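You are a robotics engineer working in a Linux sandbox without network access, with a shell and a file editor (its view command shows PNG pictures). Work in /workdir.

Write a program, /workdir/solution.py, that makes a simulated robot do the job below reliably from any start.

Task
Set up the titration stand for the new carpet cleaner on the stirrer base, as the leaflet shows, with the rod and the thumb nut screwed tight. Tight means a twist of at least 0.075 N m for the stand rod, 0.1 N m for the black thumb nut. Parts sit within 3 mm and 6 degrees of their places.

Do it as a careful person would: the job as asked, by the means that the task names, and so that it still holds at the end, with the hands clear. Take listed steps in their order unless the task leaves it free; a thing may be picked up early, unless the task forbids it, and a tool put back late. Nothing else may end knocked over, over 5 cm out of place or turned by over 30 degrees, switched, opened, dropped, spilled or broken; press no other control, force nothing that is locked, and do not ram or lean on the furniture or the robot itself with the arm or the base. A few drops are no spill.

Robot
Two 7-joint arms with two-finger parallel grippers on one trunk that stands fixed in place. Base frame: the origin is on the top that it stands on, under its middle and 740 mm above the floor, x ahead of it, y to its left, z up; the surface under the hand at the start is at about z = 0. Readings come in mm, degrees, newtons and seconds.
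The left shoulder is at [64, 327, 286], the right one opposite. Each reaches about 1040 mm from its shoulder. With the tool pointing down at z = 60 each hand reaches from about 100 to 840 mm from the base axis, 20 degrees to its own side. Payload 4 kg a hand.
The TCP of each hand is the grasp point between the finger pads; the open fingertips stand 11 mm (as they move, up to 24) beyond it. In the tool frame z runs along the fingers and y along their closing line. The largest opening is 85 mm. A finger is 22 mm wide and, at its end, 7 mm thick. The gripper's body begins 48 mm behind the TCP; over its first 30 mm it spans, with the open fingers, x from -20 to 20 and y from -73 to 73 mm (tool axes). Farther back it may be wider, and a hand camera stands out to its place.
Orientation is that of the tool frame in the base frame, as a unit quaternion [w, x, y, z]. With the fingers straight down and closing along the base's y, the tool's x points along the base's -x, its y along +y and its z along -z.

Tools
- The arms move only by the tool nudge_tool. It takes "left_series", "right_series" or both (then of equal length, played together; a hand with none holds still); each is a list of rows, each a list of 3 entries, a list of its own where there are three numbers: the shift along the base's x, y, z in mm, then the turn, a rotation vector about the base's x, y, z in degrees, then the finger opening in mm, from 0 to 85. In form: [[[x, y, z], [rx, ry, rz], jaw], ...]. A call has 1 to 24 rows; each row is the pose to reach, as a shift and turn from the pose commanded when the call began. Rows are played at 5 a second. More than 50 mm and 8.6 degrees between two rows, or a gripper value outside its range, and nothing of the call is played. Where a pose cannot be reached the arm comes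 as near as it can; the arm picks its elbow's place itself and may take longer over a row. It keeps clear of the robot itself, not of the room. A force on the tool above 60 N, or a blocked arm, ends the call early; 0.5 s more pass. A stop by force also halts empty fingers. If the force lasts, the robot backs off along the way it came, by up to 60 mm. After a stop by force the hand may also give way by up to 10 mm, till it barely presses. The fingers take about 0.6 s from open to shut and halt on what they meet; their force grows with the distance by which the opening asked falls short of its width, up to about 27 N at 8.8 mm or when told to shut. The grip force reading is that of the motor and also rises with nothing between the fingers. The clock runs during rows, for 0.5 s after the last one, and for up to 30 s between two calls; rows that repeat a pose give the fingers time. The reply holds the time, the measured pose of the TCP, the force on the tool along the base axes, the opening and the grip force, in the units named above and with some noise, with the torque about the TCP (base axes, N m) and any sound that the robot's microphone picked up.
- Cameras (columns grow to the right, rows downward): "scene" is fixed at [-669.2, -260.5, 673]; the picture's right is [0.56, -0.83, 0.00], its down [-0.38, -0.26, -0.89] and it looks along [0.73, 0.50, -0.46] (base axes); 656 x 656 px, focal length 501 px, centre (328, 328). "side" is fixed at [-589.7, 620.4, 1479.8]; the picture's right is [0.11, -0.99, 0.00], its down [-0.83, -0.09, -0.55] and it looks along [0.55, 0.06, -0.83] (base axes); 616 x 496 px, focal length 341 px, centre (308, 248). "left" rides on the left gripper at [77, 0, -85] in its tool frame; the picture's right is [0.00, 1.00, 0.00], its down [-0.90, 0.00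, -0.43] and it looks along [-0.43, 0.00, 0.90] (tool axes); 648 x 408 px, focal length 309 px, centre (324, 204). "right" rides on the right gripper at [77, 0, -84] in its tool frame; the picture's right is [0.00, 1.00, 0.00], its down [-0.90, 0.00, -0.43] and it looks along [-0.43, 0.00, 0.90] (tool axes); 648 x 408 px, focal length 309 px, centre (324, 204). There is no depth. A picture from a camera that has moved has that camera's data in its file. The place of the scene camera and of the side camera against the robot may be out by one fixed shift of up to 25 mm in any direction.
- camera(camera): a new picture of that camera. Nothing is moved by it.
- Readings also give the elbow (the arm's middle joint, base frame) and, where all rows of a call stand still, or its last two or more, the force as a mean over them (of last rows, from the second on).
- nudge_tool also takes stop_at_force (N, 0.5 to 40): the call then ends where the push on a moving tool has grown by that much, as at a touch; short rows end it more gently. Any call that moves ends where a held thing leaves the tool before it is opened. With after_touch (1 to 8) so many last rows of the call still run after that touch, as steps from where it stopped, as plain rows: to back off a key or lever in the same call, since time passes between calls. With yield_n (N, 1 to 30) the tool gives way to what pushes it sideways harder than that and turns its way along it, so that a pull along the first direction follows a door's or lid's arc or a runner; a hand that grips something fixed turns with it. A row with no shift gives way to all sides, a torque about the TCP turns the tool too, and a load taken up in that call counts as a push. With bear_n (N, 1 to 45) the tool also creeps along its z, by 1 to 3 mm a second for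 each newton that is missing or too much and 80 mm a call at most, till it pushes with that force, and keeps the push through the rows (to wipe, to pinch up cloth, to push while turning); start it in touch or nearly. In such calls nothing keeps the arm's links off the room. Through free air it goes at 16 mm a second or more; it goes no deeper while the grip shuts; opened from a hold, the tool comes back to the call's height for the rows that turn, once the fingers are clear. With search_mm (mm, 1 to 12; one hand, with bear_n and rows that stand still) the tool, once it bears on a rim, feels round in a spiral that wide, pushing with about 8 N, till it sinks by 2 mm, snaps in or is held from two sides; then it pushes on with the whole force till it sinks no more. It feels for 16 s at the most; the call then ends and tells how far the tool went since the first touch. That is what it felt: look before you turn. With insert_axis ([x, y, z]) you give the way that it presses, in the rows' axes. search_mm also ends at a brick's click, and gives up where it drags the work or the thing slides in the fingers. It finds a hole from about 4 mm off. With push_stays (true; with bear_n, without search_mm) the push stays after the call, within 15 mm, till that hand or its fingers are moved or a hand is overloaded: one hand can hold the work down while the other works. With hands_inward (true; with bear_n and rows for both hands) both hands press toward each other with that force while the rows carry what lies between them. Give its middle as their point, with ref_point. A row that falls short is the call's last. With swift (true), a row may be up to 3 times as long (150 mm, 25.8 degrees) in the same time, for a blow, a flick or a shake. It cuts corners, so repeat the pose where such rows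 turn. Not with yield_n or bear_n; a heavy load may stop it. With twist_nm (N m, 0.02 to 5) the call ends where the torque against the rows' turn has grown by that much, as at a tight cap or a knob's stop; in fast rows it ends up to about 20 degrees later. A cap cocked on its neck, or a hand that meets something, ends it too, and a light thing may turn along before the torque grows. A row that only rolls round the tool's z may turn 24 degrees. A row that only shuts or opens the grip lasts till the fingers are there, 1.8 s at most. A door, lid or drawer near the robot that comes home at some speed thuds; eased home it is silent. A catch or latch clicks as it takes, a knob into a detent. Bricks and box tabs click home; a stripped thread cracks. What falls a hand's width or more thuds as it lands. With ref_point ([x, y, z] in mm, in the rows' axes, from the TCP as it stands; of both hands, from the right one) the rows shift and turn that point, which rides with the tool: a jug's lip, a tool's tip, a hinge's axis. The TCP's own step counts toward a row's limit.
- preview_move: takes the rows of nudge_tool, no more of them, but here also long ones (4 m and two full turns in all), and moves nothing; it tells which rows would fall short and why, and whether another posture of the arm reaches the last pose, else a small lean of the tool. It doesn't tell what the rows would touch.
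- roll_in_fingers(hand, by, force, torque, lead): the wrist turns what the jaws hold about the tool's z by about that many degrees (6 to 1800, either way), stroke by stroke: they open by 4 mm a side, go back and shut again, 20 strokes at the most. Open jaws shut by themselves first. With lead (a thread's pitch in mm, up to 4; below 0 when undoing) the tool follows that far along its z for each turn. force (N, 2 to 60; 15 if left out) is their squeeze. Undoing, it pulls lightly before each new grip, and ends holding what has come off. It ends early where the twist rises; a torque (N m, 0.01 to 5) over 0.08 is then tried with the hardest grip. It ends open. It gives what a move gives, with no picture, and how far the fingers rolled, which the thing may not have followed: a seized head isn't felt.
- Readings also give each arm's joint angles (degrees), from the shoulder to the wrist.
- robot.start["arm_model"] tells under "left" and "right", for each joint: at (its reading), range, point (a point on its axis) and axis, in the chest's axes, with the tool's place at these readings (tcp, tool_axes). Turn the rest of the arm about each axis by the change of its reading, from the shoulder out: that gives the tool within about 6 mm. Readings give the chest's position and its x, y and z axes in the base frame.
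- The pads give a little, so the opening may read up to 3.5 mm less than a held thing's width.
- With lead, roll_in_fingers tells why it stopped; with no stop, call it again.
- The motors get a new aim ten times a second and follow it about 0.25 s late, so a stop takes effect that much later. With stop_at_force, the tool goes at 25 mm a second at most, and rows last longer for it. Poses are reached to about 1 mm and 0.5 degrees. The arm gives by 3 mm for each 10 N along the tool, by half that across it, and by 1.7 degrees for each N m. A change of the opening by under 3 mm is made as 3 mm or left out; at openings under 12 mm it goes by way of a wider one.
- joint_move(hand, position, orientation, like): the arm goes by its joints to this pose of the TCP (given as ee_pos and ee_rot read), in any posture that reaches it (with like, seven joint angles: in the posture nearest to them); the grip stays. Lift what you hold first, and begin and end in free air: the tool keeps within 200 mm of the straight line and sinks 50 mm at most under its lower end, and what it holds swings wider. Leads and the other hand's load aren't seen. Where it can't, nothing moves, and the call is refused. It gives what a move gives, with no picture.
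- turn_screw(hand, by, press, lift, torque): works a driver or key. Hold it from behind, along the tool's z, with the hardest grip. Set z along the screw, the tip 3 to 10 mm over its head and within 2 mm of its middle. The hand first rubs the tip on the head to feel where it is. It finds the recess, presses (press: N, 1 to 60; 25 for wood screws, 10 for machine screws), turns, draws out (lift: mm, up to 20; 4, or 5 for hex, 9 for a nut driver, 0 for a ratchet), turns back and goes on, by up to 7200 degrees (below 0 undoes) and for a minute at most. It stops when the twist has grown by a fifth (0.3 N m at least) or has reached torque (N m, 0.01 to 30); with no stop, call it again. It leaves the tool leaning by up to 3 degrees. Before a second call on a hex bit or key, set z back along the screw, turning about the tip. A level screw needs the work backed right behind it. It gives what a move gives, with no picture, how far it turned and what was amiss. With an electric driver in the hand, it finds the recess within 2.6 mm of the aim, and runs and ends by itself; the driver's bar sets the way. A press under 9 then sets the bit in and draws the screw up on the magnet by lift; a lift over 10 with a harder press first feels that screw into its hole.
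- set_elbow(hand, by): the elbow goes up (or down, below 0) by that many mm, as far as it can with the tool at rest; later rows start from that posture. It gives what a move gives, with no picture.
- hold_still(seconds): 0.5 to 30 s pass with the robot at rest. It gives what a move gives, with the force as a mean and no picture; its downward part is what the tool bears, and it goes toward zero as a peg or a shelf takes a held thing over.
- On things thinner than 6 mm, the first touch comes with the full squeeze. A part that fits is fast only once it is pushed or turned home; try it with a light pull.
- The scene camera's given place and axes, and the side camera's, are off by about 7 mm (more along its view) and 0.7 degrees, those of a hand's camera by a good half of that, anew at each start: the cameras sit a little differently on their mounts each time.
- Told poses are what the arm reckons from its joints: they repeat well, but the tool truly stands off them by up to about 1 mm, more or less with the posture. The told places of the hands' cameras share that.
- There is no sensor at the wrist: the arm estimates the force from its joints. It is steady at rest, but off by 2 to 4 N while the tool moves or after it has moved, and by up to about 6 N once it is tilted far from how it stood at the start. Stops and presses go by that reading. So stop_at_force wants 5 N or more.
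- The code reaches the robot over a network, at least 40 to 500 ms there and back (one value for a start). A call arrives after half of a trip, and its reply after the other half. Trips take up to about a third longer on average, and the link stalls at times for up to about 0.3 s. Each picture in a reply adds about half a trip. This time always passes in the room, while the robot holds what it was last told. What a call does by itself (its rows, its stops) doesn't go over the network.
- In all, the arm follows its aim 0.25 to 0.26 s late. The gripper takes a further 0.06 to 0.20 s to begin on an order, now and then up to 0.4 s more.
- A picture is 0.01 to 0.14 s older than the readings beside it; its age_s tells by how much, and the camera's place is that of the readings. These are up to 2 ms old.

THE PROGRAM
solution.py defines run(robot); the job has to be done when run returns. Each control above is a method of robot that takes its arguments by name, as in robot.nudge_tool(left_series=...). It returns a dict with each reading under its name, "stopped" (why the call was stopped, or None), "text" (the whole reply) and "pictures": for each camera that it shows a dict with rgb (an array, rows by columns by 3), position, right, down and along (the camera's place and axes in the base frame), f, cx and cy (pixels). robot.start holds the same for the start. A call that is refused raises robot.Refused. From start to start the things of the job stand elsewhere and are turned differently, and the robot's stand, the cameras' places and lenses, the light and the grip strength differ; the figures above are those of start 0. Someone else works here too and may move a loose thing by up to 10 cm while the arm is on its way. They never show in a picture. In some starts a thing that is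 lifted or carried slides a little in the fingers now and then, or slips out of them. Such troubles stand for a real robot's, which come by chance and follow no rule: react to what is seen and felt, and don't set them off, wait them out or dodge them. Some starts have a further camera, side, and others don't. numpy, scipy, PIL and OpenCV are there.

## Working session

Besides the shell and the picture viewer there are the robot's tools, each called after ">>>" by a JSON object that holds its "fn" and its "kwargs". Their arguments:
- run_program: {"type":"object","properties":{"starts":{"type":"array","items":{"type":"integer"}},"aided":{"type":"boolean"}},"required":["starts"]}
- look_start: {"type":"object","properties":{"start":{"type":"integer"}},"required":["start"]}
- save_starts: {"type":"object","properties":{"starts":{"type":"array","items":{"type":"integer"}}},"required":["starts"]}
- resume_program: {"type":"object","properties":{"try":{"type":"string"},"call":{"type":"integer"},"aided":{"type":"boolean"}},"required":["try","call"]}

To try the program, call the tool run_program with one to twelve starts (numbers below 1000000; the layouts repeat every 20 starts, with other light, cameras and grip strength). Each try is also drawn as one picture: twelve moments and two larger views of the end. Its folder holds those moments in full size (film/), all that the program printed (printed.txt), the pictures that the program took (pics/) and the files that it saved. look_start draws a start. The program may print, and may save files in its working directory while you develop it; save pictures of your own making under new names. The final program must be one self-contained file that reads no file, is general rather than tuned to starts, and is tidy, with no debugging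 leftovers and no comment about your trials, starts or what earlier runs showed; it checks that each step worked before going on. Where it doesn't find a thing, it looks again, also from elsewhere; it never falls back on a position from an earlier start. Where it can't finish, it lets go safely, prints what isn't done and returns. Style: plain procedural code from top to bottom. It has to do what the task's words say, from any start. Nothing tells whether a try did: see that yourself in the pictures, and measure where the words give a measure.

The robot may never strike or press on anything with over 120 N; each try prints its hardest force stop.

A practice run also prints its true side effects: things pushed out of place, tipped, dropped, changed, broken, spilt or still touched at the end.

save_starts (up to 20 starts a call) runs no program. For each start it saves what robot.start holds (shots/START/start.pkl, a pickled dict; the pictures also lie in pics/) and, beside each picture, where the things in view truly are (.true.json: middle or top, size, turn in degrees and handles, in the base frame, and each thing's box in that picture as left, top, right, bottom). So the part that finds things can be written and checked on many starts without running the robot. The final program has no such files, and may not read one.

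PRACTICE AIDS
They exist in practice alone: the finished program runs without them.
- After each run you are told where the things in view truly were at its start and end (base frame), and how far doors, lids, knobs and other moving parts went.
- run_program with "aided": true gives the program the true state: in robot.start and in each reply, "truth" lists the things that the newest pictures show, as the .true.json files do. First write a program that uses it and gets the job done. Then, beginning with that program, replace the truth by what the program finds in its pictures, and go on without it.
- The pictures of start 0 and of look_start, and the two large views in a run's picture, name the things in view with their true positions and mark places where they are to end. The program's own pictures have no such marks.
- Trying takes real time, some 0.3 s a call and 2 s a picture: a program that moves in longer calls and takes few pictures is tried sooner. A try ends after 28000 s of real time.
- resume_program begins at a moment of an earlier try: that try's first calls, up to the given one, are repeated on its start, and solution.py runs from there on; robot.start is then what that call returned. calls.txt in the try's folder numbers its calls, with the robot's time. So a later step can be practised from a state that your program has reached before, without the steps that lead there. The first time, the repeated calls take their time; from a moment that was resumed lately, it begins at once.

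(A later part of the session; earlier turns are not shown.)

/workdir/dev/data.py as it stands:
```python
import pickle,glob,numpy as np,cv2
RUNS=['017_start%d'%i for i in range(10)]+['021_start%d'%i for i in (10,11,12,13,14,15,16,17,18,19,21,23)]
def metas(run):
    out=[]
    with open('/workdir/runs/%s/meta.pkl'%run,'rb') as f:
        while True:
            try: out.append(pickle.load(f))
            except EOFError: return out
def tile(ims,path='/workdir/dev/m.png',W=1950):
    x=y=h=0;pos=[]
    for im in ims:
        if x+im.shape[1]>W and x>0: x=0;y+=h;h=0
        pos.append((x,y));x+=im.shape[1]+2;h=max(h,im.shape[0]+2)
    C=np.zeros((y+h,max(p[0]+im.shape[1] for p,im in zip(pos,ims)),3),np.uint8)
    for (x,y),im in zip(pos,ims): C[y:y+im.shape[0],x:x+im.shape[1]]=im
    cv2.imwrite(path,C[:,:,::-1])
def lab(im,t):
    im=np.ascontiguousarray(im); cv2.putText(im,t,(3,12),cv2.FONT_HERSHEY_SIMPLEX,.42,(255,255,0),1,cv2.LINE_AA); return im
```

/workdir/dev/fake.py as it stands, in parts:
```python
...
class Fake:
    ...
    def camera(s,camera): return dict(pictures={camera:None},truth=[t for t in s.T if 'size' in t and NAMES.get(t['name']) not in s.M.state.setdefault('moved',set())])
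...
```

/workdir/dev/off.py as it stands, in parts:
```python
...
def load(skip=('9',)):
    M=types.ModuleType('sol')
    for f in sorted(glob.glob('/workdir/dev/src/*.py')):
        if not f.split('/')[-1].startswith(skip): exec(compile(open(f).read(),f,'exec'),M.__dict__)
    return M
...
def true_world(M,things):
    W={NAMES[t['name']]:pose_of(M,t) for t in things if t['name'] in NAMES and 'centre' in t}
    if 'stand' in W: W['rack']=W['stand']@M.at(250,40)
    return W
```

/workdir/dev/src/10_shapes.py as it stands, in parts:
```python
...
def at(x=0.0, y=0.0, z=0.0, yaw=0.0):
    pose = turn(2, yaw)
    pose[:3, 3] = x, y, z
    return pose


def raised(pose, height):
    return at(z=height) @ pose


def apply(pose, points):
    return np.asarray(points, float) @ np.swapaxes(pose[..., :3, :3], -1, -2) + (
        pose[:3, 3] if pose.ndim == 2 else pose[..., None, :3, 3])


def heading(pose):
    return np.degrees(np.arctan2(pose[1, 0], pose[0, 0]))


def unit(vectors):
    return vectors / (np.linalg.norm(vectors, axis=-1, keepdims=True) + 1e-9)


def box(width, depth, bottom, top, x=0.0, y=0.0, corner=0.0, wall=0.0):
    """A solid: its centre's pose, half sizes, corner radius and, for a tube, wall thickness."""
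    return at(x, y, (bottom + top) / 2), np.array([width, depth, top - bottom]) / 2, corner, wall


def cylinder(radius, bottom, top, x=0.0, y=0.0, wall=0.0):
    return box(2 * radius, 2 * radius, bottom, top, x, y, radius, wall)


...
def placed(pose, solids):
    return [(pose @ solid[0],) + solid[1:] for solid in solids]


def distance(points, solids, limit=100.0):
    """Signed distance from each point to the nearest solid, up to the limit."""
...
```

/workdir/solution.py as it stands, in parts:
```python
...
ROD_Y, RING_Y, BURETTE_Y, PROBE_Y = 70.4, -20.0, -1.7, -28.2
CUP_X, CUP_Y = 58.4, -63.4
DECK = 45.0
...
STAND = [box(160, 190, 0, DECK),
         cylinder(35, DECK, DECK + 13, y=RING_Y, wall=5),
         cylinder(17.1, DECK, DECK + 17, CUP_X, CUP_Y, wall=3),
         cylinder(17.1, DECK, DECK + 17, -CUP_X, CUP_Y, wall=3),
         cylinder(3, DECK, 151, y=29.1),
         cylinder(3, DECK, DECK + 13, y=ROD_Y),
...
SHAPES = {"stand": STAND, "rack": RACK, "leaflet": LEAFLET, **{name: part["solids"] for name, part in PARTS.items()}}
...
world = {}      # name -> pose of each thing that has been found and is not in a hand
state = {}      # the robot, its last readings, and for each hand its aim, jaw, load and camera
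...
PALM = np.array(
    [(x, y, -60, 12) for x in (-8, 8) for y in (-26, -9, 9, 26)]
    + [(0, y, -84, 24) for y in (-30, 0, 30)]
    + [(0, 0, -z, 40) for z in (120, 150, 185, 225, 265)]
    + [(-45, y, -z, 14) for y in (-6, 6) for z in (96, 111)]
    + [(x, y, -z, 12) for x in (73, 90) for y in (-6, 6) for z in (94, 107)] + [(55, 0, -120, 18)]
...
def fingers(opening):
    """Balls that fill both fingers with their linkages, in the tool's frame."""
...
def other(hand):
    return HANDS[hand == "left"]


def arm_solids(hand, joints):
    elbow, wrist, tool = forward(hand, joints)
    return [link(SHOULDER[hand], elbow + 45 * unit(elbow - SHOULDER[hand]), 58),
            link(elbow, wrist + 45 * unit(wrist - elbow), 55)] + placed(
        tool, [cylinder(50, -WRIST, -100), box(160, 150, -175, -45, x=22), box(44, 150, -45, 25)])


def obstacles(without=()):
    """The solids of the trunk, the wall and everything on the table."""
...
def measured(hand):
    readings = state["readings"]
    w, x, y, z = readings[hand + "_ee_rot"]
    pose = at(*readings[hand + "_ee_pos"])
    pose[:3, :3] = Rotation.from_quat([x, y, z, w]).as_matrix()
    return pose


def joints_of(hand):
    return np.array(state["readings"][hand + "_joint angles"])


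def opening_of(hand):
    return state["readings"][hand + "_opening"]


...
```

View /workdir/dev/m.png

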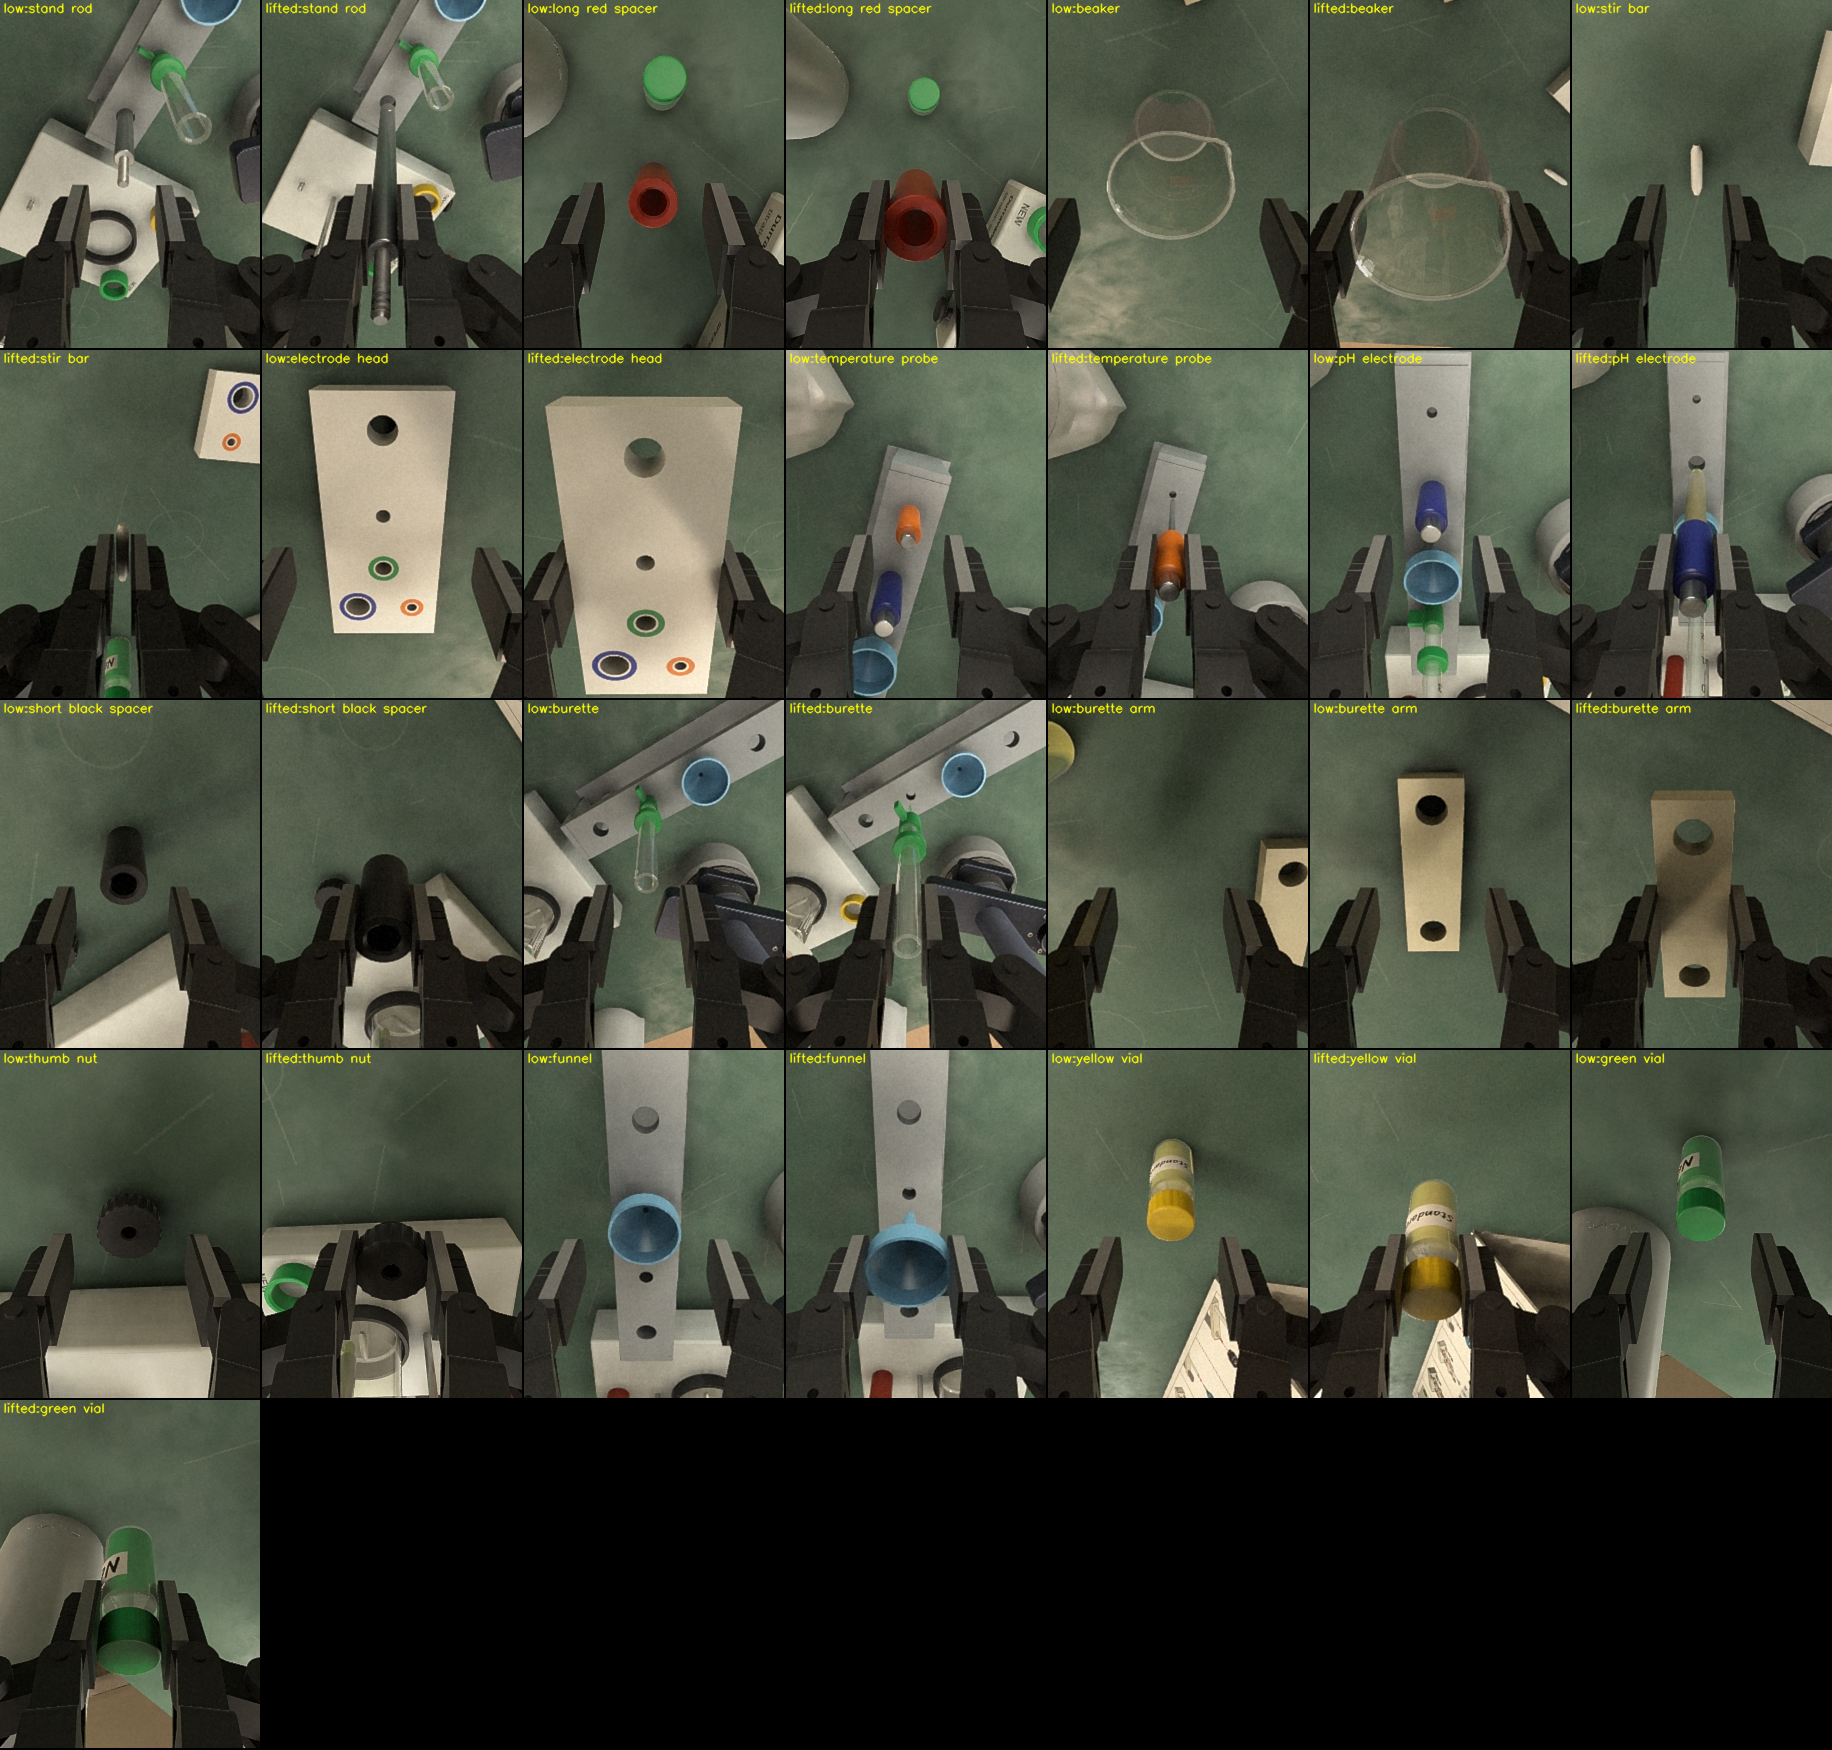

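```bash
cd /workdir && mv dev/src/60_aided.py dev/aided_60.py && mv dev/src/70_job.py dev/aided_70.py && cp solution.py dev/aided_solution.py && python3 - <<'E'
import re
p='/workdir/dev/src/10_shapes.py'
s=open(p).read()
s=s.replace('''def raised(pose, height):''','''def offset(change):
    """The pose for a shift and a rotation vector."""
    pose = at(*change[:3])
    pose[:3, :3] = cv2.Rodrigues(np.radians(np.array(change[3:6], float)))[0]
    return pose


def raised(pose, height):''')
open(p,'w').write(s)
E
cat > dev/src/60_sight.py <<'E'


# ---------------------------------------------------------------- fitting outlines to pictures

def spaced(line, pitch):
    """Evenly spaced points on a polyline, with its direction at each (x, y, z, dx, dy, dz)."""
    run = np.r_[0, np.cumsum(np.linalg.norm(np.diff(line, axis=0), axis=1))]
    count = int(np.clip(run[-1] / pitch, 4, 100))
    before, after = (np.stack([np.interp((np.arange(count) + share) * run[-1] / count, run, axis) for axis in line.T], -1)
                     for share in (0.49, 0.51))
    return np.c_[(before + after) / 2, unit(after - before)]


def rim(solid, level=1):
    """The closed line round a solid's top (level 1) or bottom (level -1)."""
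    pose, half, corner, _ = solid
    angles = np.radians(np.arange(2.5, 363, 5))
    out = np.c_[np.cos(angles), np.sin(angles)]
    return apply(pose, np.c_[np.sign(out) * (half[:2] - corner) + out * corner, np.full(len(out), level * half[2])])


def circle(radius, z, x=0.0, y=0.0):
    return rim(cylinder(radius, z, z, x, y))


def outline(name, eye):
    """Points on the edges of a thing that can show to an eye, in the thing's frame."""
    look = LOOKS[name]
    lines = list(look.get("lines", []))
    for solid in look.get("solids", SHAPES[name]):
        top, bottom = rim(solid), rim(solid, -1)
        sideways = np.cross(solid[0][:3, 2], solid[0][:3, 3] - eye)
        spread = unit(top - eye) @ sideways
        lines += [top, bottom] + [np.array([top[i], bottom[i]]) for i in (spread.argmin(), spread.argmax())]
    return np.vstack([spaced(line, min(2.0, np.ptp(line, axis=0).max() / 5)) for line in lines])


def take_picture(hand):
    picture = state["robot"].camera(camera=hand)["pictures"][hand]
    return view_of(hand, picture)


def view_of(hand, picture):
    pose = at(*picture["position"])
    pose[:3, :3] = Rotation.from_matrix(np.array([picture["right"], picture["down"], picture["along"]]).T).as_matrix()
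    tool = measured(hand)
    balls = np.vstack([PALM[:11], fingers(max(opening_of(hand), 0))])
    screens = arm_solids(hand, joints_of(hand))[:2] + arm_solids(other(hand), joints_of(other(hand)))
    return dict(hand=hand, pose=pose, tool=tool, focal=picture["f"], centre=np.array([picture["cx"], picture["cy"]]) - 0.5,
                image=cv2.GaussianBlur(picture["rgb"].astype(np.float32), (0, 0), 0.7),
                balls=np.c_[apply(tool, balls[:, :3]), balls[:, 3]], screens=screens)


def camera_pose(view, lens=None):
    return view["pose"] @ offset(state[view["hand"]]["lens"] if lens is None else lens)


def project(view, points, lens=None):
    """Pixels for points. A lens holds the camera's shift and turn, and its zoom and distortion in percent."""
    lens = state[view["hand"]]["lens"] if lens is None else lens
    local = apply(np.linalg.inv(camera_pose(view, lens)), points)
    flat = local[..., :2] / np.maximum(local[..., 2:], 1e-3)
    bulge = np.minimum((flat ** 2).sum(-1, keepdims=True), 2)
    return view["centre"] + view["focal"] * flat * (1 + (lens[6] + lens[7] * bulge) / 100)


def sample(image, pixels):
    """The picture's values at a two-dimensional array of pixels."""
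    return cv2.remap(image, pixels.astype(np.float32), None, cv2.INTER_LINEAR, borderMode=cv2.BORDER_REPLICATE)


def in_sight(view, points, solids):
    """Which points lie in the picture and are hidden neither by the solids nor by the robot."""
    eye = camera_pose(view)[:3, 3]
    seen = np.all(np.abs(project(view, points) - view["centre"]) < view["centre"] - 4, axis=-1)
    rays = eye - points
    gaps = view["balls"][:, :3] - eye
    along = np.clip(-unit(rays) @ gaps.T, 0, np.linalg.norm(rays, axis=1, keepdims=True) - 4)
    aside = (gaps ** 2).sum(-1) + along ** 2 + 2 * along * (unit(rays) @ gaps.T)
    seen &= np.all(aside > (view["balls"][:, 3] + 2.5) ** 2, axis=1)
    for solid in solids + view["screens"]:
        pose, half = solid[:2]
        start, way = (points - pose[:3, 3]) @ pose[:3, :3], rays @ pose[:3, :3] + 1e-9
        ends = (-half - start) / way, (half - start) / way
        enter, leave = np.minimum(*ends).max(1).clip(0), np.maximum(*ends).min(1).clip(None, 1)
        hit = seen & (enter < leave)
        if hit.any():
            passing = points[hit] + rays[hit] * np.linspace(enter[hit], leave[hit], 11)[..., None]
            seen[hit] = distance(passing, [solid]).min(0) > -0.25
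    return seen


def screens_for(name):
    """The solids that can hide a thing: glass does not."""
    return obstacles(without=[name, "beaker"])


def find_edges(view, pixels, normals, reach, line_width):
    """Where the picture has an edge (or a bright line) along each normal, and how marked it is."""
    lag = 2 if line_width is None else int(round(2 * line_width))
    steps = np.arange(-int(2 * reach) - 1 - lag, int(2 * reach) + 2 + lag) / 2
    along = normals[:, None, ::-1] * [1, -1]
    profile = sum(sample(view["image"], pixels[:, None] + normals[:, None] * steps[:, None] + along * side)
                  for side in (-1, 0, 1)) / 3
    before, middle, after = profile[:, :-2 * lag], profile[:, lag:-lag], profile[:, 2 * lag:]
    if line_width is None:
        strength = np.linalg.norm(after - before, axis=-1)
    else:
        strength = (middle - (before + after) / 2 - np.abs(after - before) / 4).mean(-1) * 2
    steps = steps[lag + 1:-lag - 1]
    before, middle, after = strength[:, :-2], strength[:, 1:-1], strength[:, 2:]
    peaks = np.where((middle >= before) & (middle > after), middle.clip(0), 0)
    best = np.arange(len(pixels)), (np.sqrt(peaks) * np.exp(-0.5 * (steps / reach) ** 2)).argmax(1)
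    fine = (before - after)[best] / np.minimum((before + after - 2 * middle)[best], -1e-6) / 4
    return steps[best[1]] + fine.clip(-0.25, 0.25), peaks[best] / (2.5 + 0.05 * profile.mean((1, 2)))


def fit(name, pose, views, freedom, reaches=(5, 3, 2, 1.5), calibrate=False):
    """Move a thing until its outline lies on the pictures' edges.

    The freedom tells how far it may be off along and about its own axes. Gives the pose and the
    share of its visible outline that the pictures bear out. With calibrate, the lens is fitted too.
    """
    solids = screens_for(name)
    arm = state[views[0]["hand"]]
    spread = np.r_[freedom, LENS_SPREAD if calibrate else []]
    change = np.r_[np.zeros(6), arm["lens"] if calibrate else []]
    free = np.nonzero(spread)[0]

    def pixels_of(view, points, trial):
        return project(view, apply(pose @ offset(trial), points), trial[6:] if calibrate else None)

    for reach in reaches:
        now, rows, misses, weights = pose @ offset(change), [], [], []
        for view in views:
            eye = apply(np.linalg.inv(now), camera_pose(view)[:3, 3])
            points = outline(name, eye)
            own = [] if name == "beaker" else placed(now, LOOKS[name].get("solids", SHAPES[name]))
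            points = points[in_sight(view, apply(now, points[:, :3]), solids + own)]
            if len(points) < 8:
                continue
            pixels = pixels_of(view, points[:, :3], change)
            normals = unit(pixels_of(view, points[:, :3] + 0.1 * points[:, 3:], change) - pixels)[:, ::-1] * [1, -1]
            width = 1.5 + view["focal"] / np.linalg.norm(eye - [0, 0, 60]) if name == "beaker" else None
            miss, strength = find_edges(view, pixels, normals, reach, width)
            rows.append(np.stack([((pixels_of(view, points[:, :3], change + 0.01 * step) - pixels) * normals).sum(1) / 0.01
                                  for step in np.eye(len(change))[free]], -1))
            misses.append(miss)
            weights.append(np.clip(strength - 0.7, 0, 1))
        if not rows:
            return pose, 0.0
        rows, misses, weights = np.vstack(rows), np.concatenate(misses), np.concatenate(weights)
        step = np.zeros(len(free))
        for _ in range(8):
            trust = weights / (1 + ((misses - rows @ step) / (reach / 4)) ** 2)
            step = np.linalg.solve(rows.T * trust @ rows + np.diag(spread[free] ** -2.0),
                                   rows.T * trust @ misses - change[free] / spread[free] ** 2)
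        change[free] += step
        if calibrate:
            arm["lens"] = change[6:].copy()
    state["res"] = misses - rows @ step, weights
    return pose @ offset(change), np.mean(weights * (np.abs(misses - rows @ step) < 1.2))


LENS_SPREAD = np.array([3, 3, 3, 0.5, 0.5, 0.5, 3, 3])
FLAT = (8, 8, 0, 0, 0, 8)
SPOUT = np.radians(np.arange(-180, 181, 3.0))
LOOKS = {name: {} for name in SHAPES}
LOOKS["stand"] = dict(solids=STAND[:5], lines=[circle(30.5, DECK + 13, y=RING_Y)] + [circle(13.3, DECK + 17, x, CUP_Y) for x in (CUP_X, -CUP_X)])
E
cat > dev/pv.py <<'E'
# offline perception harness
import sys; sys.path.insert(0,'/workdir/dev')
from off import *
from data import *
import time
from scipy.spatial.transform import Rotation as Rot
def setup(M):
    M.world.clear(); M.state.clear()
    for h in M.HANDS: M.state[h]=dict(lens=np.zeros(8),load=None)
def setreadings(M,m):
    h=m['hand']; x,y,z,w=Rot.from_matrix(m['tool'][:3,:3]).as_quat()
    M.state['readings']={h+'_ee_pos':m['tool'][:3,3],h+'_ee_rot':[w,x,y,z],h+'_opening':m['opening'],**{k+'_joint angles':v for k,v in m['joints'].items()}}
def view(M,m):
    setreadings(M,m); v=M.view_of(m['hand'],m['pic']); v['m']=m; return v
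def sv(r): return pickle.load(open('/tmp/sv_%s.pkl'%r,'rb'))
def tw(M,ms):
    W={}
    for m in ms: W.update(true_world(M,m['truth']))
    return W
def err(M,A,B):
    D=np.linalg.inv(B)@A; return np.r_[A[:3,3]-B[:3,3],M.heading(D)]
def draw(M,v,name,pose,s=3,pad=10,t='',gain=None,own=True):
    eye=M.apply(np.linalg.inv(pose),M.camera_pose(v)[:3,3]); P=M.apply(pose,M.outline(name,eye)[:,:3])
    ok=M.in_sight(v,P,M.screens_for(name)+(M.placed(pose,M.LOOKS[name].get('solids',M.SHAPES[name])) if name!='beaker' else []))
    px=M.project(v,P); lo=np.clip(px.min(0)-pad,0,[640,400]).astype(int); hi=np.clip(px.max(0)+pad,lo+8,[648,408]).astype(int)
    im=v['m']['pic']['rgb'][lo[1]:hi[1],lo[0]:hi[0]]
    if gain: im=np.clip(im*(gain/np.percentile(im,98)),0,255).astype(np.uint8)
    im=cv2.resize(im,None,fx=s,fy=s,interpolation=cv2.INTER_CUBIC)
    for p in (px[ok]-lo+.5)*s-.5: cv2.circle(im,(int(round(p[0]*8)),int(round(p[1]*8))),6,(255,0,255),-1,cv2.LINE_AA,3)
    return lab(im,t)
E
cat > /tmp/t1.py <<'E'
import sys; sys.path.insert(0,'/workdir/dev')
from pv import *
M=load(); ims=[]; CAL={}
for r in RUNS:
    setup(M); ms=sv(r); W=tw(M,ms); V=[view(M,m) for m in ms]; CAL[r]={}
    for h in M.HANDS:
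        vs=[v for v in V if v['hand']==h]; t=time.time()
        p=W['stand']@M.at(3,-2,0,2)
        p,s=M.fit('stand',p,vs,M.FLAT,(14,10,7,5,3,2,1.5,1.5),True)
        res,w=M.state['res']
        print(r[4:],h[0],sum(v['m']['tag']=='cal' for v in vs),err(M,p,W['stand'])[[0,1,3]],'s%.2f med%.2f'%(s,np.median(np.abs(res[w>.5]))),M.state[h]['lens'],'%.1fs'%(time.time()-t))
        CAL[r][h]=M.state[h]['lens'],p
        if r=='021_start16' and h=='left': ims=[draw(M,v,'stand',p) for v in vs if v['m']['tag']=='cal']
pickle.dump(CAL,open('/tmp/cal.pkl','wb'))
tile(ims[:4])
E
python3 /tmp/t1.py
```

```text
start0 l 5 [-0.03  1.83  0.03] s0.89 med0.32 [-3.82  5.85 -9.82  0.22 -0.01  0.23 -0.55  0.15] 1.2s
start0 r 6 [-1.23  0.96  0.08] s0.87 med0.35 [-1.76 -0.38 -6.1  -0.24  0.07  0.18  1.03 -1.02] 1.0s
start1 l 6 [ 0.6   0.65 -0.06] s0.84 med0.34 [ 2.17  0.25 -9.93 -0.02  0.2  -0.16 -0.05  0.02] 1.2s
start1 r 5 [-0.7  -1.38 -0.1 ] s0.85 med0.38 [-1.06  1.08  2.53 -0.12 -0.41  0.12  0.53  0.28] 1.0s
start2 l 6 [0.99 0.19 0.02] s0.82 med0.36 [-3.86  1.45 -6.85 -0.48 -0.3  -0.11  0.35 -0.14] 1.1s
start2 r 6 [-0.25 -0.21 -0.06] s0.86 med0.34 [ 3.1   4.39 -2.45 -0.31 -0.31 -0.13  0.16  0.5 ] 1.1s
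start3 l 6 [-0.57  0.6  -0.  ] s0.84 med0.32 [-0.41  1.38  1.97 -0.29 -0.02 -0.42  0.4  -0.14] 1.3s
start3 r 5 [1.11 0.12 0.07] s0.85 med0.33 [ 0.31  0.85 -9.43  0.17 -0.47  0.37  0.15  0.03] 1.1s
start4 l 5 [-0.72 -0.69  0.07] s0.86 med0.35 [ 4.42  2.68  5.75 -0.17  0.28 -0.15  0.23  0.41] 1.3s
start4 r 6 [ 0.6   0.02 -0.09] s0.84 med0.35 [ 3.87 -1.43 -1.89  0.33  0.02  0.27  0.91 -0.98] 1.0s
start5 l 6 [ 1.32 -0.6   0.02] s0.87 med0.36 [ 0.67 -1.02  2.14  0.02 -0.05  0.13  0.55  0.16] 1.4s
start5 r 5 [-0.12  0.36 -0.01] s0.81 med0.33 [ 1.91  3.06  2.78 -0.39 -0.01  0.51  0.29  0.07] 0.8s
start6 l 6 [-0.37 -0.63 -0.03] s0.82 med0.34 [-3.24 -0.68 -4.75 -0.62 -0.19 -0.09  0.48  0.17] 1.4s
start6 r 5 [ 0.67 -0.77  0.01] s0.85 med0.33 [-1.53 -3.05 -2.14  0.01 -0.17  0.05 -0.16  0.3 ] 0.8s
start7 l 6 [0.27 1.07 0.01] s0.82 med0.36 [ -1.47  -4.91 -10.05  -0.15  -0.19   0.17   0.19   0.29] 1.2s
start7 r 5 [-0.48 -0.92  0.  ] s0.82 med0.39 [-0.12  3.21  6.18  0.07 -0.27  0.02 -0.43  0.02] 0.7s
start8 l 5 [1.32 0.55 0.15] s0.85 med0.37 [-0.14  0.47 -1.7  -0.08 -0.48 -0.46  0.05  0.37] 1.1s
start8 r 6 [-0.97  0.84  0.02] s0.85 med0.35 [ 1.14  3.44 -2.66  0.02  0.32  0.06  0.71 -0.64] 0.9s
start9 l 6 [-0.35 -1.52 -0.07] s0.85 med0.37 [-4.56  1.1  -2.33  0.02  0.07  0.44  0.49  0.1 ] 1.3s
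start9 r 5 [ 0.95  0.74 -0.03] s0.85 med0.32 [-0.91 -2.67 -2.49 -0.44 -0.54 -0.13  0.17 -0.13] 0.8s
start10 l 6 [ 0.79  0.89 -0.07] s0.84 med0.36 [-4.08 -1.36 -6.37  0.05 -0.04 -0.11  0.34 -0.37] 1.3s
start10 r 6 [-0.87  0.45 -0.08] s0.82 med0.39 [ 1.53  2.13  1.18  0.07 -0.01 -0.18  0.18  0.93] 1.2s
start11 l 6 [1.31 0.19 0.  ] s0.84 med0.33 [ 0.54  2.12  1.61 -0.16  0.04  0.33  0.54 -0.19] 1.4s
start11 r 5 [-0.95 -0.22 -0.02] s0.81 med0.36 [-2.73  3.95 -3.08  0.28 -0.11  0.12  0.28 -0.16] 0.8s
start12 l 6 [-1.06 -0.07 -0.03] s0.85 med0.32 [-0.44  3.53  1.76 -0.02 -0.2  -0.44  0.36 -0.02] 1.4s
start12 r 5 [-0.72 -1.33  0.01] s0.85 med0.36 [-0.72  0.82 -8.74  0.19  0.12  0.16  0.26 -0.29] 0.8s
start13 l 6 [ 0.14  0.02 -0.01] s0.83 med0.36 [ 0.17  3.29 -8.71  0.36 -0.11 -0.14  0.6  -0.24] 1.3s
start13 r 6 [ 1.48  1.66 -0.01] s0.87 med0.36 [-1.88 -0.2  -3.13  0.    0.16  0.15  0.07  0.25] 1.2s
start14 l 6 [ 0.72 -1.37 -0.02] s0.87 med0.33 [ 0.92  1.11 -2.28 -0.03 -0.18 -0.37  0.5  -0.04] 1.4s
start14 r 5 [-0.25  0.15 -0.  ] s0.88 med0.36 [-1.09 -1.62 -0.79  0.66  0.2  -0.24  0.06 -0.08] 0.8s
start15 l 5 [-0.74 -1.05  0.01] s0.88 med0.31 [ 2.2  -1.7   0.5   0.56 -0.29 -0.18 -0.19  0.02] 1.2s
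start15 r 6 [ 0.45  0.62 -0.14] s0.86 med0.33 [ 2.6  -3.03  3.87  0.17 -0.07  0.88  0.7  -0.61] 0.9s
start16 l 5 [-0.74  1.33  0.02] s0.87 med0.35 [  1.84  -1.7  -11.45   0.28   0.39  -0.11  -0.5    0.29] 1.1s
start16 r 6 [-1.15 -0.69  0.15] s0.87 med0.37 [-0.55 -1.15 -6.7  -0.4   0.08 -0.32  1.08 -0.98] 1.0s
start17 l 5 [-1.21 -1.34 -0.06] s0.85 med0.37 [-2.76 -5.93 -7.67  0.2   0.11 -0.12  0.1   0.63] 1.2s
start17 r 6 [ 1.8   0.44 -0.06] s0.85 med0.32 [  0.01   0.2  -10.13   0.18  -0.23   0.     0.28  -0.59] 1.0s
start18 l 5 [-1.13  0.99  0.06] s0.87 med0.32 [-5.01 -0.35 -7.52  0.31  0.17 -0.1  -0.27  0.64] 1.2s
start18 r 6 [-0.14 -0.44  0.02] s0.87 med0.32 [ 1.61 -0.82 -4.51  0.19  0.12  0.21  0.94 -1.16] 1.0s
start19 l 6 [ 0.96 -1.13 -0.12] s0.81 med0.36 [-0.91 -0.62 -7.17  0.02  0.02 -0.28  0.61  0.18] 1.4s
start19 r 5 [ 0.33 -0.27 -0.03] s0.86 med0.31 [ 2.56 -2.07 -5.07 -0.28  0.1  -0.07 -0.27  0.07] 0.8s
start21 l 6 [-0.32  0.98  0.01] s0.83 med0.39 [ 1.47 -0.59 -8.9   0.01  0.1   0.08  0.01  0.12] 1.3s
start21 r 5 [ 0.47  0.02 -0.03] s0.85 med0.33 [  0.16   1.21 -10.07  -0.06   0.11  -0.35   0.11   0.84] 1.1s
start23 l 6 [-0.29  0.9   0.  ] s0.86 med0.38 [ 7.59 -3.05 -4.23 -0.05  0.11 -0.47  0.72 -0.18] 1.3s
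start23 r 5 [ 0.68 -0.61  0.01] s0.81 med0.37 [-1.39  2.5   5.3   0.16 -0.26  0.09  0.38  0.21] 1.0s
```

View /workdir/dev/m.png

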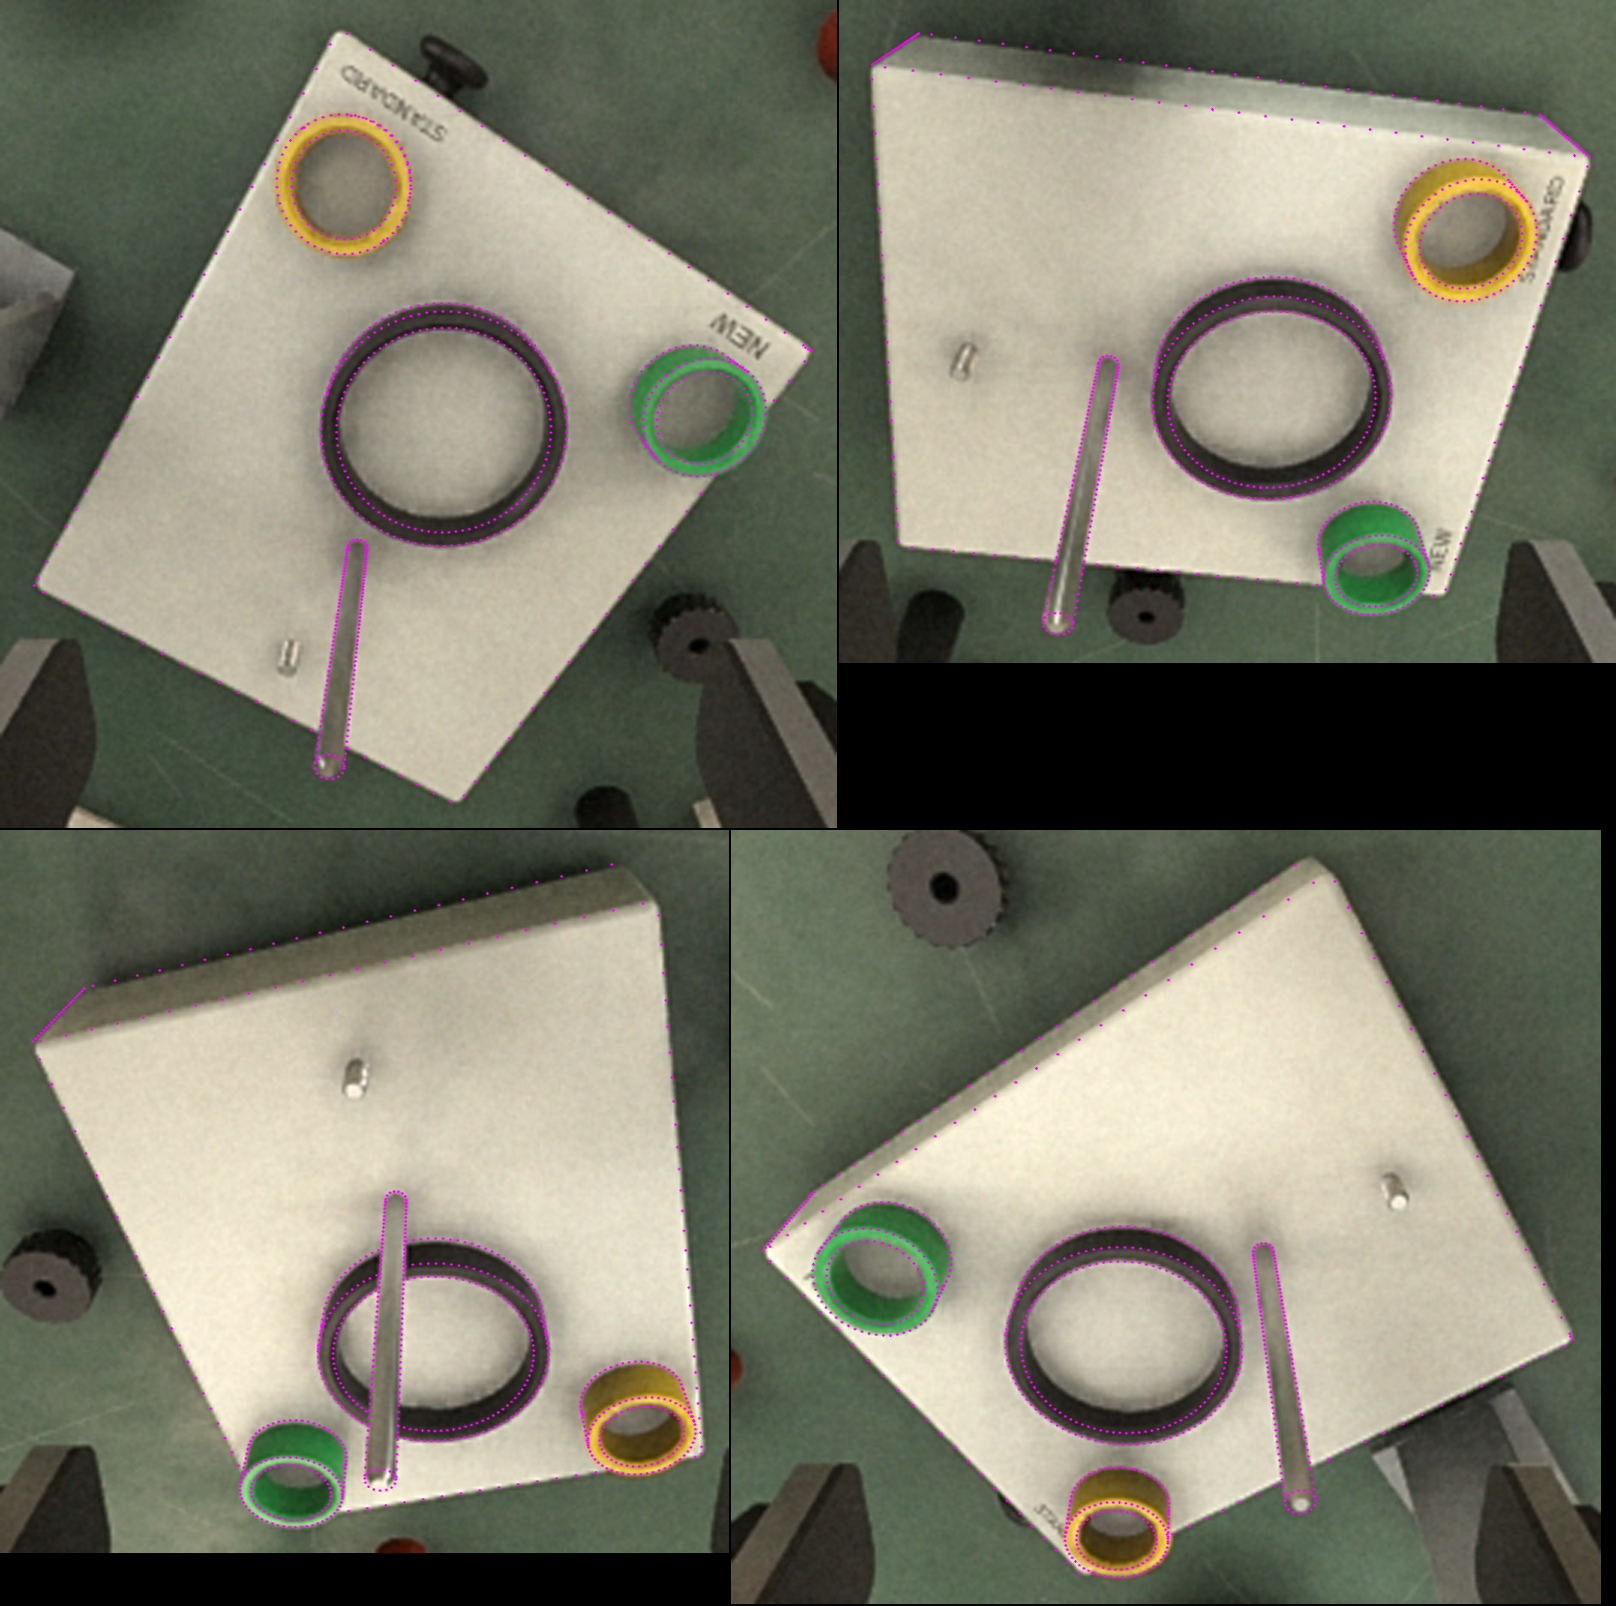

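```bash
cd /workdir && cat > dev/bundle.py <<'E'
from pv import *
def bundle(M,name,make,g,sets,freedom,lensfree,iters=4,reach=2,glens=(),bias=False,quiet=False):
    """sets: dicts(views,pose,lens,world). g: dict of geometry params (changed in place)."""
    keys=list(g); B=0.
    for it in range(iters):
        H=np.eye(len(keys)+len(glens)+1)*1e-1; b=np.zeros(len(H)); keep=[]; allr=[]
        looks=[make(g)]+[make({**g,k:g[k]+1e-3}) for k in keys]
        for S in sets:
            h=S['views'][0]['hand']; M.state[h]['lens']=S['lens']; M.world.clear(); M.world.update(S.get('world',{})); pose=S['pose']
            spread=np.r_[freedom,lensfree]; free=np.nonzero(spread)[0]; J=[];G=[];R=[];Wt=[]
            for v in S['views']:
                eye=M.apply(np.linalg.inv(pose),M.camera_pose(v)[:3,3]); O=[]
                for l in looks: M.LOOKS[name]=l; O.append(M.outline(name,eye))
                if len({len(o) for o in O})>1: continue
                M.LOOKS[name]=looks[0]
                ok=M.in_sight(v,M.apply(pose,O[0][:,:3]),M.screens_for(name)+([] if name=='beaker' else M.placed(pose,looks[0].get('solids',M.SHAPES[name]))))
                if ok.sum()<8: continue
                P=O[0][ok]; f=lambda P,c=np.zeros(14):M.project(v,M.apply(pose@M.offset(c),P),S['lens']+c[6:])
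                px=f(P[:,:3]); n=M.unit(f(P[:,:3]+.1*P[:,3:])-px)[:,::-1]*[1,-1]
                miss,st=M.find_edges(v,px,n,reach,1.5+v['focal']/np.linalg.norm(eye-[0,0,60]) if name=='beaker' else None)
                d=lambda q,e:((q-px)*n).sum(1)/e
                J.append(np.stack([d(f(P[:,:3],.01*e),.01) for e in np.eye(14)[free]],-1))
                q=px+n*miss[:,None]; br=M.sample(v['image'],np.stack([q-2*n,q+2*n],1)).mean(-1); sg=(br[:,0]-br[:,1])/(br.sum(1)+1)
                G.append(np.stack([np.clip(d(f(o[ok,:3]),1e-3),-9,9) for o in O[1:]]+[d(f(P[:,:3],.01*np.eye(14)[6+k]),.01) for k in glens]+[sg*bias],-1))
                R.append(miss-B*sg); Wt.append(np.clip(st-.7,0,1))
            if not J: continue
            J,G,R,Wt=np.vstack(J),np.vstack(G),np.concatenate(R),np.concatenate(Wt); allr.append(np.abs(R[Wt>.5]))
            w=Wt/(1+(R/.5)**2); A=np.linalg.inv(J.T*w@J+np.diag(spread[free]**-2.)); C=J.T*w@G; c=J.T*w@R
            H+=G.T*w@G-C.T@A@C; b+=G.T*w@R-C.T@A@c; keep.append((S,A,C,c,free))
        dg=np.linalg.solve(H,b)
        for k,x in zip(keys,dg): g[k]+=x
        B+=dg[-1]
        for S,A,C,c,free in keep:
            ch=np.zeros(14); ch[free]=A@(c-C@dg)
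            for i,k in enumerate(glens): ch[6+k]+=dg[len(keys)+i]
            S['pose']=S['pose']@M.offset(ch); S['lens']=S['lens']+ch[6:]
        if not quiet or it==iters-1: print(name,'med %.3f'%np.median(np.concatenate(allr)),{k:round(float(x),2) for k,x in g.items()},'bias %.2f'%B,[round(float(sets[0]['lens'][k]),2) for k in glens],flush=True)
    M.LOOKS[name]=make(g)
E
cat > /tmp/t2.py <<'E'
import sys; sys.path.insert(0,'/workdir/dev')
from bundle import *
M=load(); CAL=pickle.load(open('/tmp/cal.pkl','rb')); sets=[]; setup(M)
for r in RUNS[::2]:
    ms=sv(r); V=[view(M,m) for m in ms]
    for h in M.HANDS:
        l,p=CAL[r][h]; l=l.copy(); l[6:]=0
        sets.append(dict(views=[v for v in V if v['hand']==h],pose=p,lens=l,true=tw(M,ms)['stand']))
def make(g):
    c=M.cylinder
    return dict(solids=[M.box(g['W'],g['D'],g['B'],g['H']),c(g['rr'],45,g['rh'],y=g['ry'],wall=g['rr']-g['ri']),c(g['cr'],45,g['ch'],g['cx'],g['cy'],wall=3.5),c(g['cr'],45,g['ch'],-g['cx'],g['cy'],wall=3.5),c(g['pr'],45,g['ph'],y=g['py']),c(g['sr'],45,g['sh'],y=g['sy'])],
      lines=[M.circle(g['ri'],g['rh'],y=g['ry'])]+[M.circle(g['ci'],g['ch'],x*g['cx'],g['cy']) for x in (1,-1)])
g=dict(W=159.9,D=189.9,B=0.1,H=44.9,rr=35.05,ri=30.5,rh=58.1,ry=-20,cr=17.1,ci=13.3,ch=62.1,cx=58.4,cy=-63.4,pr=3,ph=150.1,py=29.1,sr=3,sh=57,sy=70.4)
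bundle(M,'stand',make,g,sets,(8,8,.5,0,0,8),(3,3,5,.5,.5,.5,0,0),iters=6,glens=(6,7),bias=True)
E=np.array([np.r_[err(M,S['pose'],S['true']),S['lens'][:6]] for S in sets]); print(E.mean(0),E.std(0))
E
python3 /tmp/t2.py
```

```text
stand med 0.451 {'W': 159.6, 'D': 189.51, 'B': 0.99, 'H': 43.89, 'rr': 34.98, 'ri': 30.05, 'rh': 56.94, 'ry': -19.91, 'cr': 17.26, 'ci': 13.26, 'ch': 60.64, 'cx': 58.18, 'cy': -63.11, 'pr': 2.94, 'ph': 148.58, 'py': 29.11, 'sr': 3.06, 'sh': 55.8, 'sy': 70.33} bias 0.10 [0.0, -0.12]
stand med 0.310 {'W': 159.4, 'D': 189.26, 'B': 2.48, 'H': 43.45, 'rr': 34.98, 'ri': 29.8, 'rh': 56.48, 'ry': -19.87, 'cr': 17.32, 'ci': 13.23, 'ch': 60.15, 'cx': 58.07, 'cy': -62.97, 'pr': 2.94, 'ph': 148.08, 'py': 29.09, 'sr': 3.1, 'sh': 55.49, 'sy': 70.3} bias 0.19 [0.03, -0.17]
stand med 0.270 {'W': 159.31, 'D': 189.16, 'B': 3.12, 'H': 43.24, 'rr': 35.0, 'ri': 29.68, 'rh': 56.23, 'ry': -19.85, 'cr': 17.34, 'ci': 13.21, 'ch': 59.96, 'cx': 58.02, 'cy': -62.9, 'pr': 2.94, 'ph': 147.88, 'py': 29.08, 'sr': 3.12, 'sh': 55.47, 'sy': 70.3} bias 0.24 [0.01, -0.15]
stand med 0.259 {'W': 159.28, 'D': 189.13, 'B': 3.27, 'H': 43.13, 'rr': 35.02, 'ri': 29.62, 'rh': 56.08, 'ry': -19.84, 'cr': 17.35, 'ci': 13.2, 'ch': 59.85, 'cx': 57.99, 'cy': -62.87, 'pr': 2.94, 'ph': 147.8, 'py': 29.07, 'sr': 3.13, 'sh': 55.54, 'sy': 70.32} bias 0.27 [-0.02, -0.13]
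stand med 0.255 {'W': 159.27, 'D': 189.13, 'B': 3.31, 'H': 43.08, 'rr': 35.03, 'ri': 29.59, 'rh': 55.99, 'ry': -19.83, 'cr': 17.36, 'ci': 13.19, 'ch': 59.79, 'cx': 57.98, 'cy': -62.86, 'pr': 2.94, 'ph': 147.76, 'py': 29.07, 'sr': 3.13, 'sh': 55.63, 'sy': 70.33} bias 0.27 [-0.04, -0.11]
stand med 0.255 {'W': 159.27, 'D': 189.13, 'B': 3.32, 'H': 43.05, 'rr': 35.03, 'ri': 29.58, 'rh': 55.94, 'ry': -19.83, 'cr': 17.36, 'ci': 13.18, 'ch': 59.76, 'cx': 57.98, 'cy': -62.85, 'pr': 2.94, 'ph': 147.75, 'py': 29.07, 'sr': 3.12, 'sh': 55.71, 'sy': 70.35} bias 0.27 [-0.05, -0.11]
[-0.28  0.21  1.02  0.03 -0.34  0.36 -1.45 -0.04  0.01 -0.09] [0.76 0.84 0.39 0.06 2.59 2.13 4.63 0.31 0.22 0.21]
```

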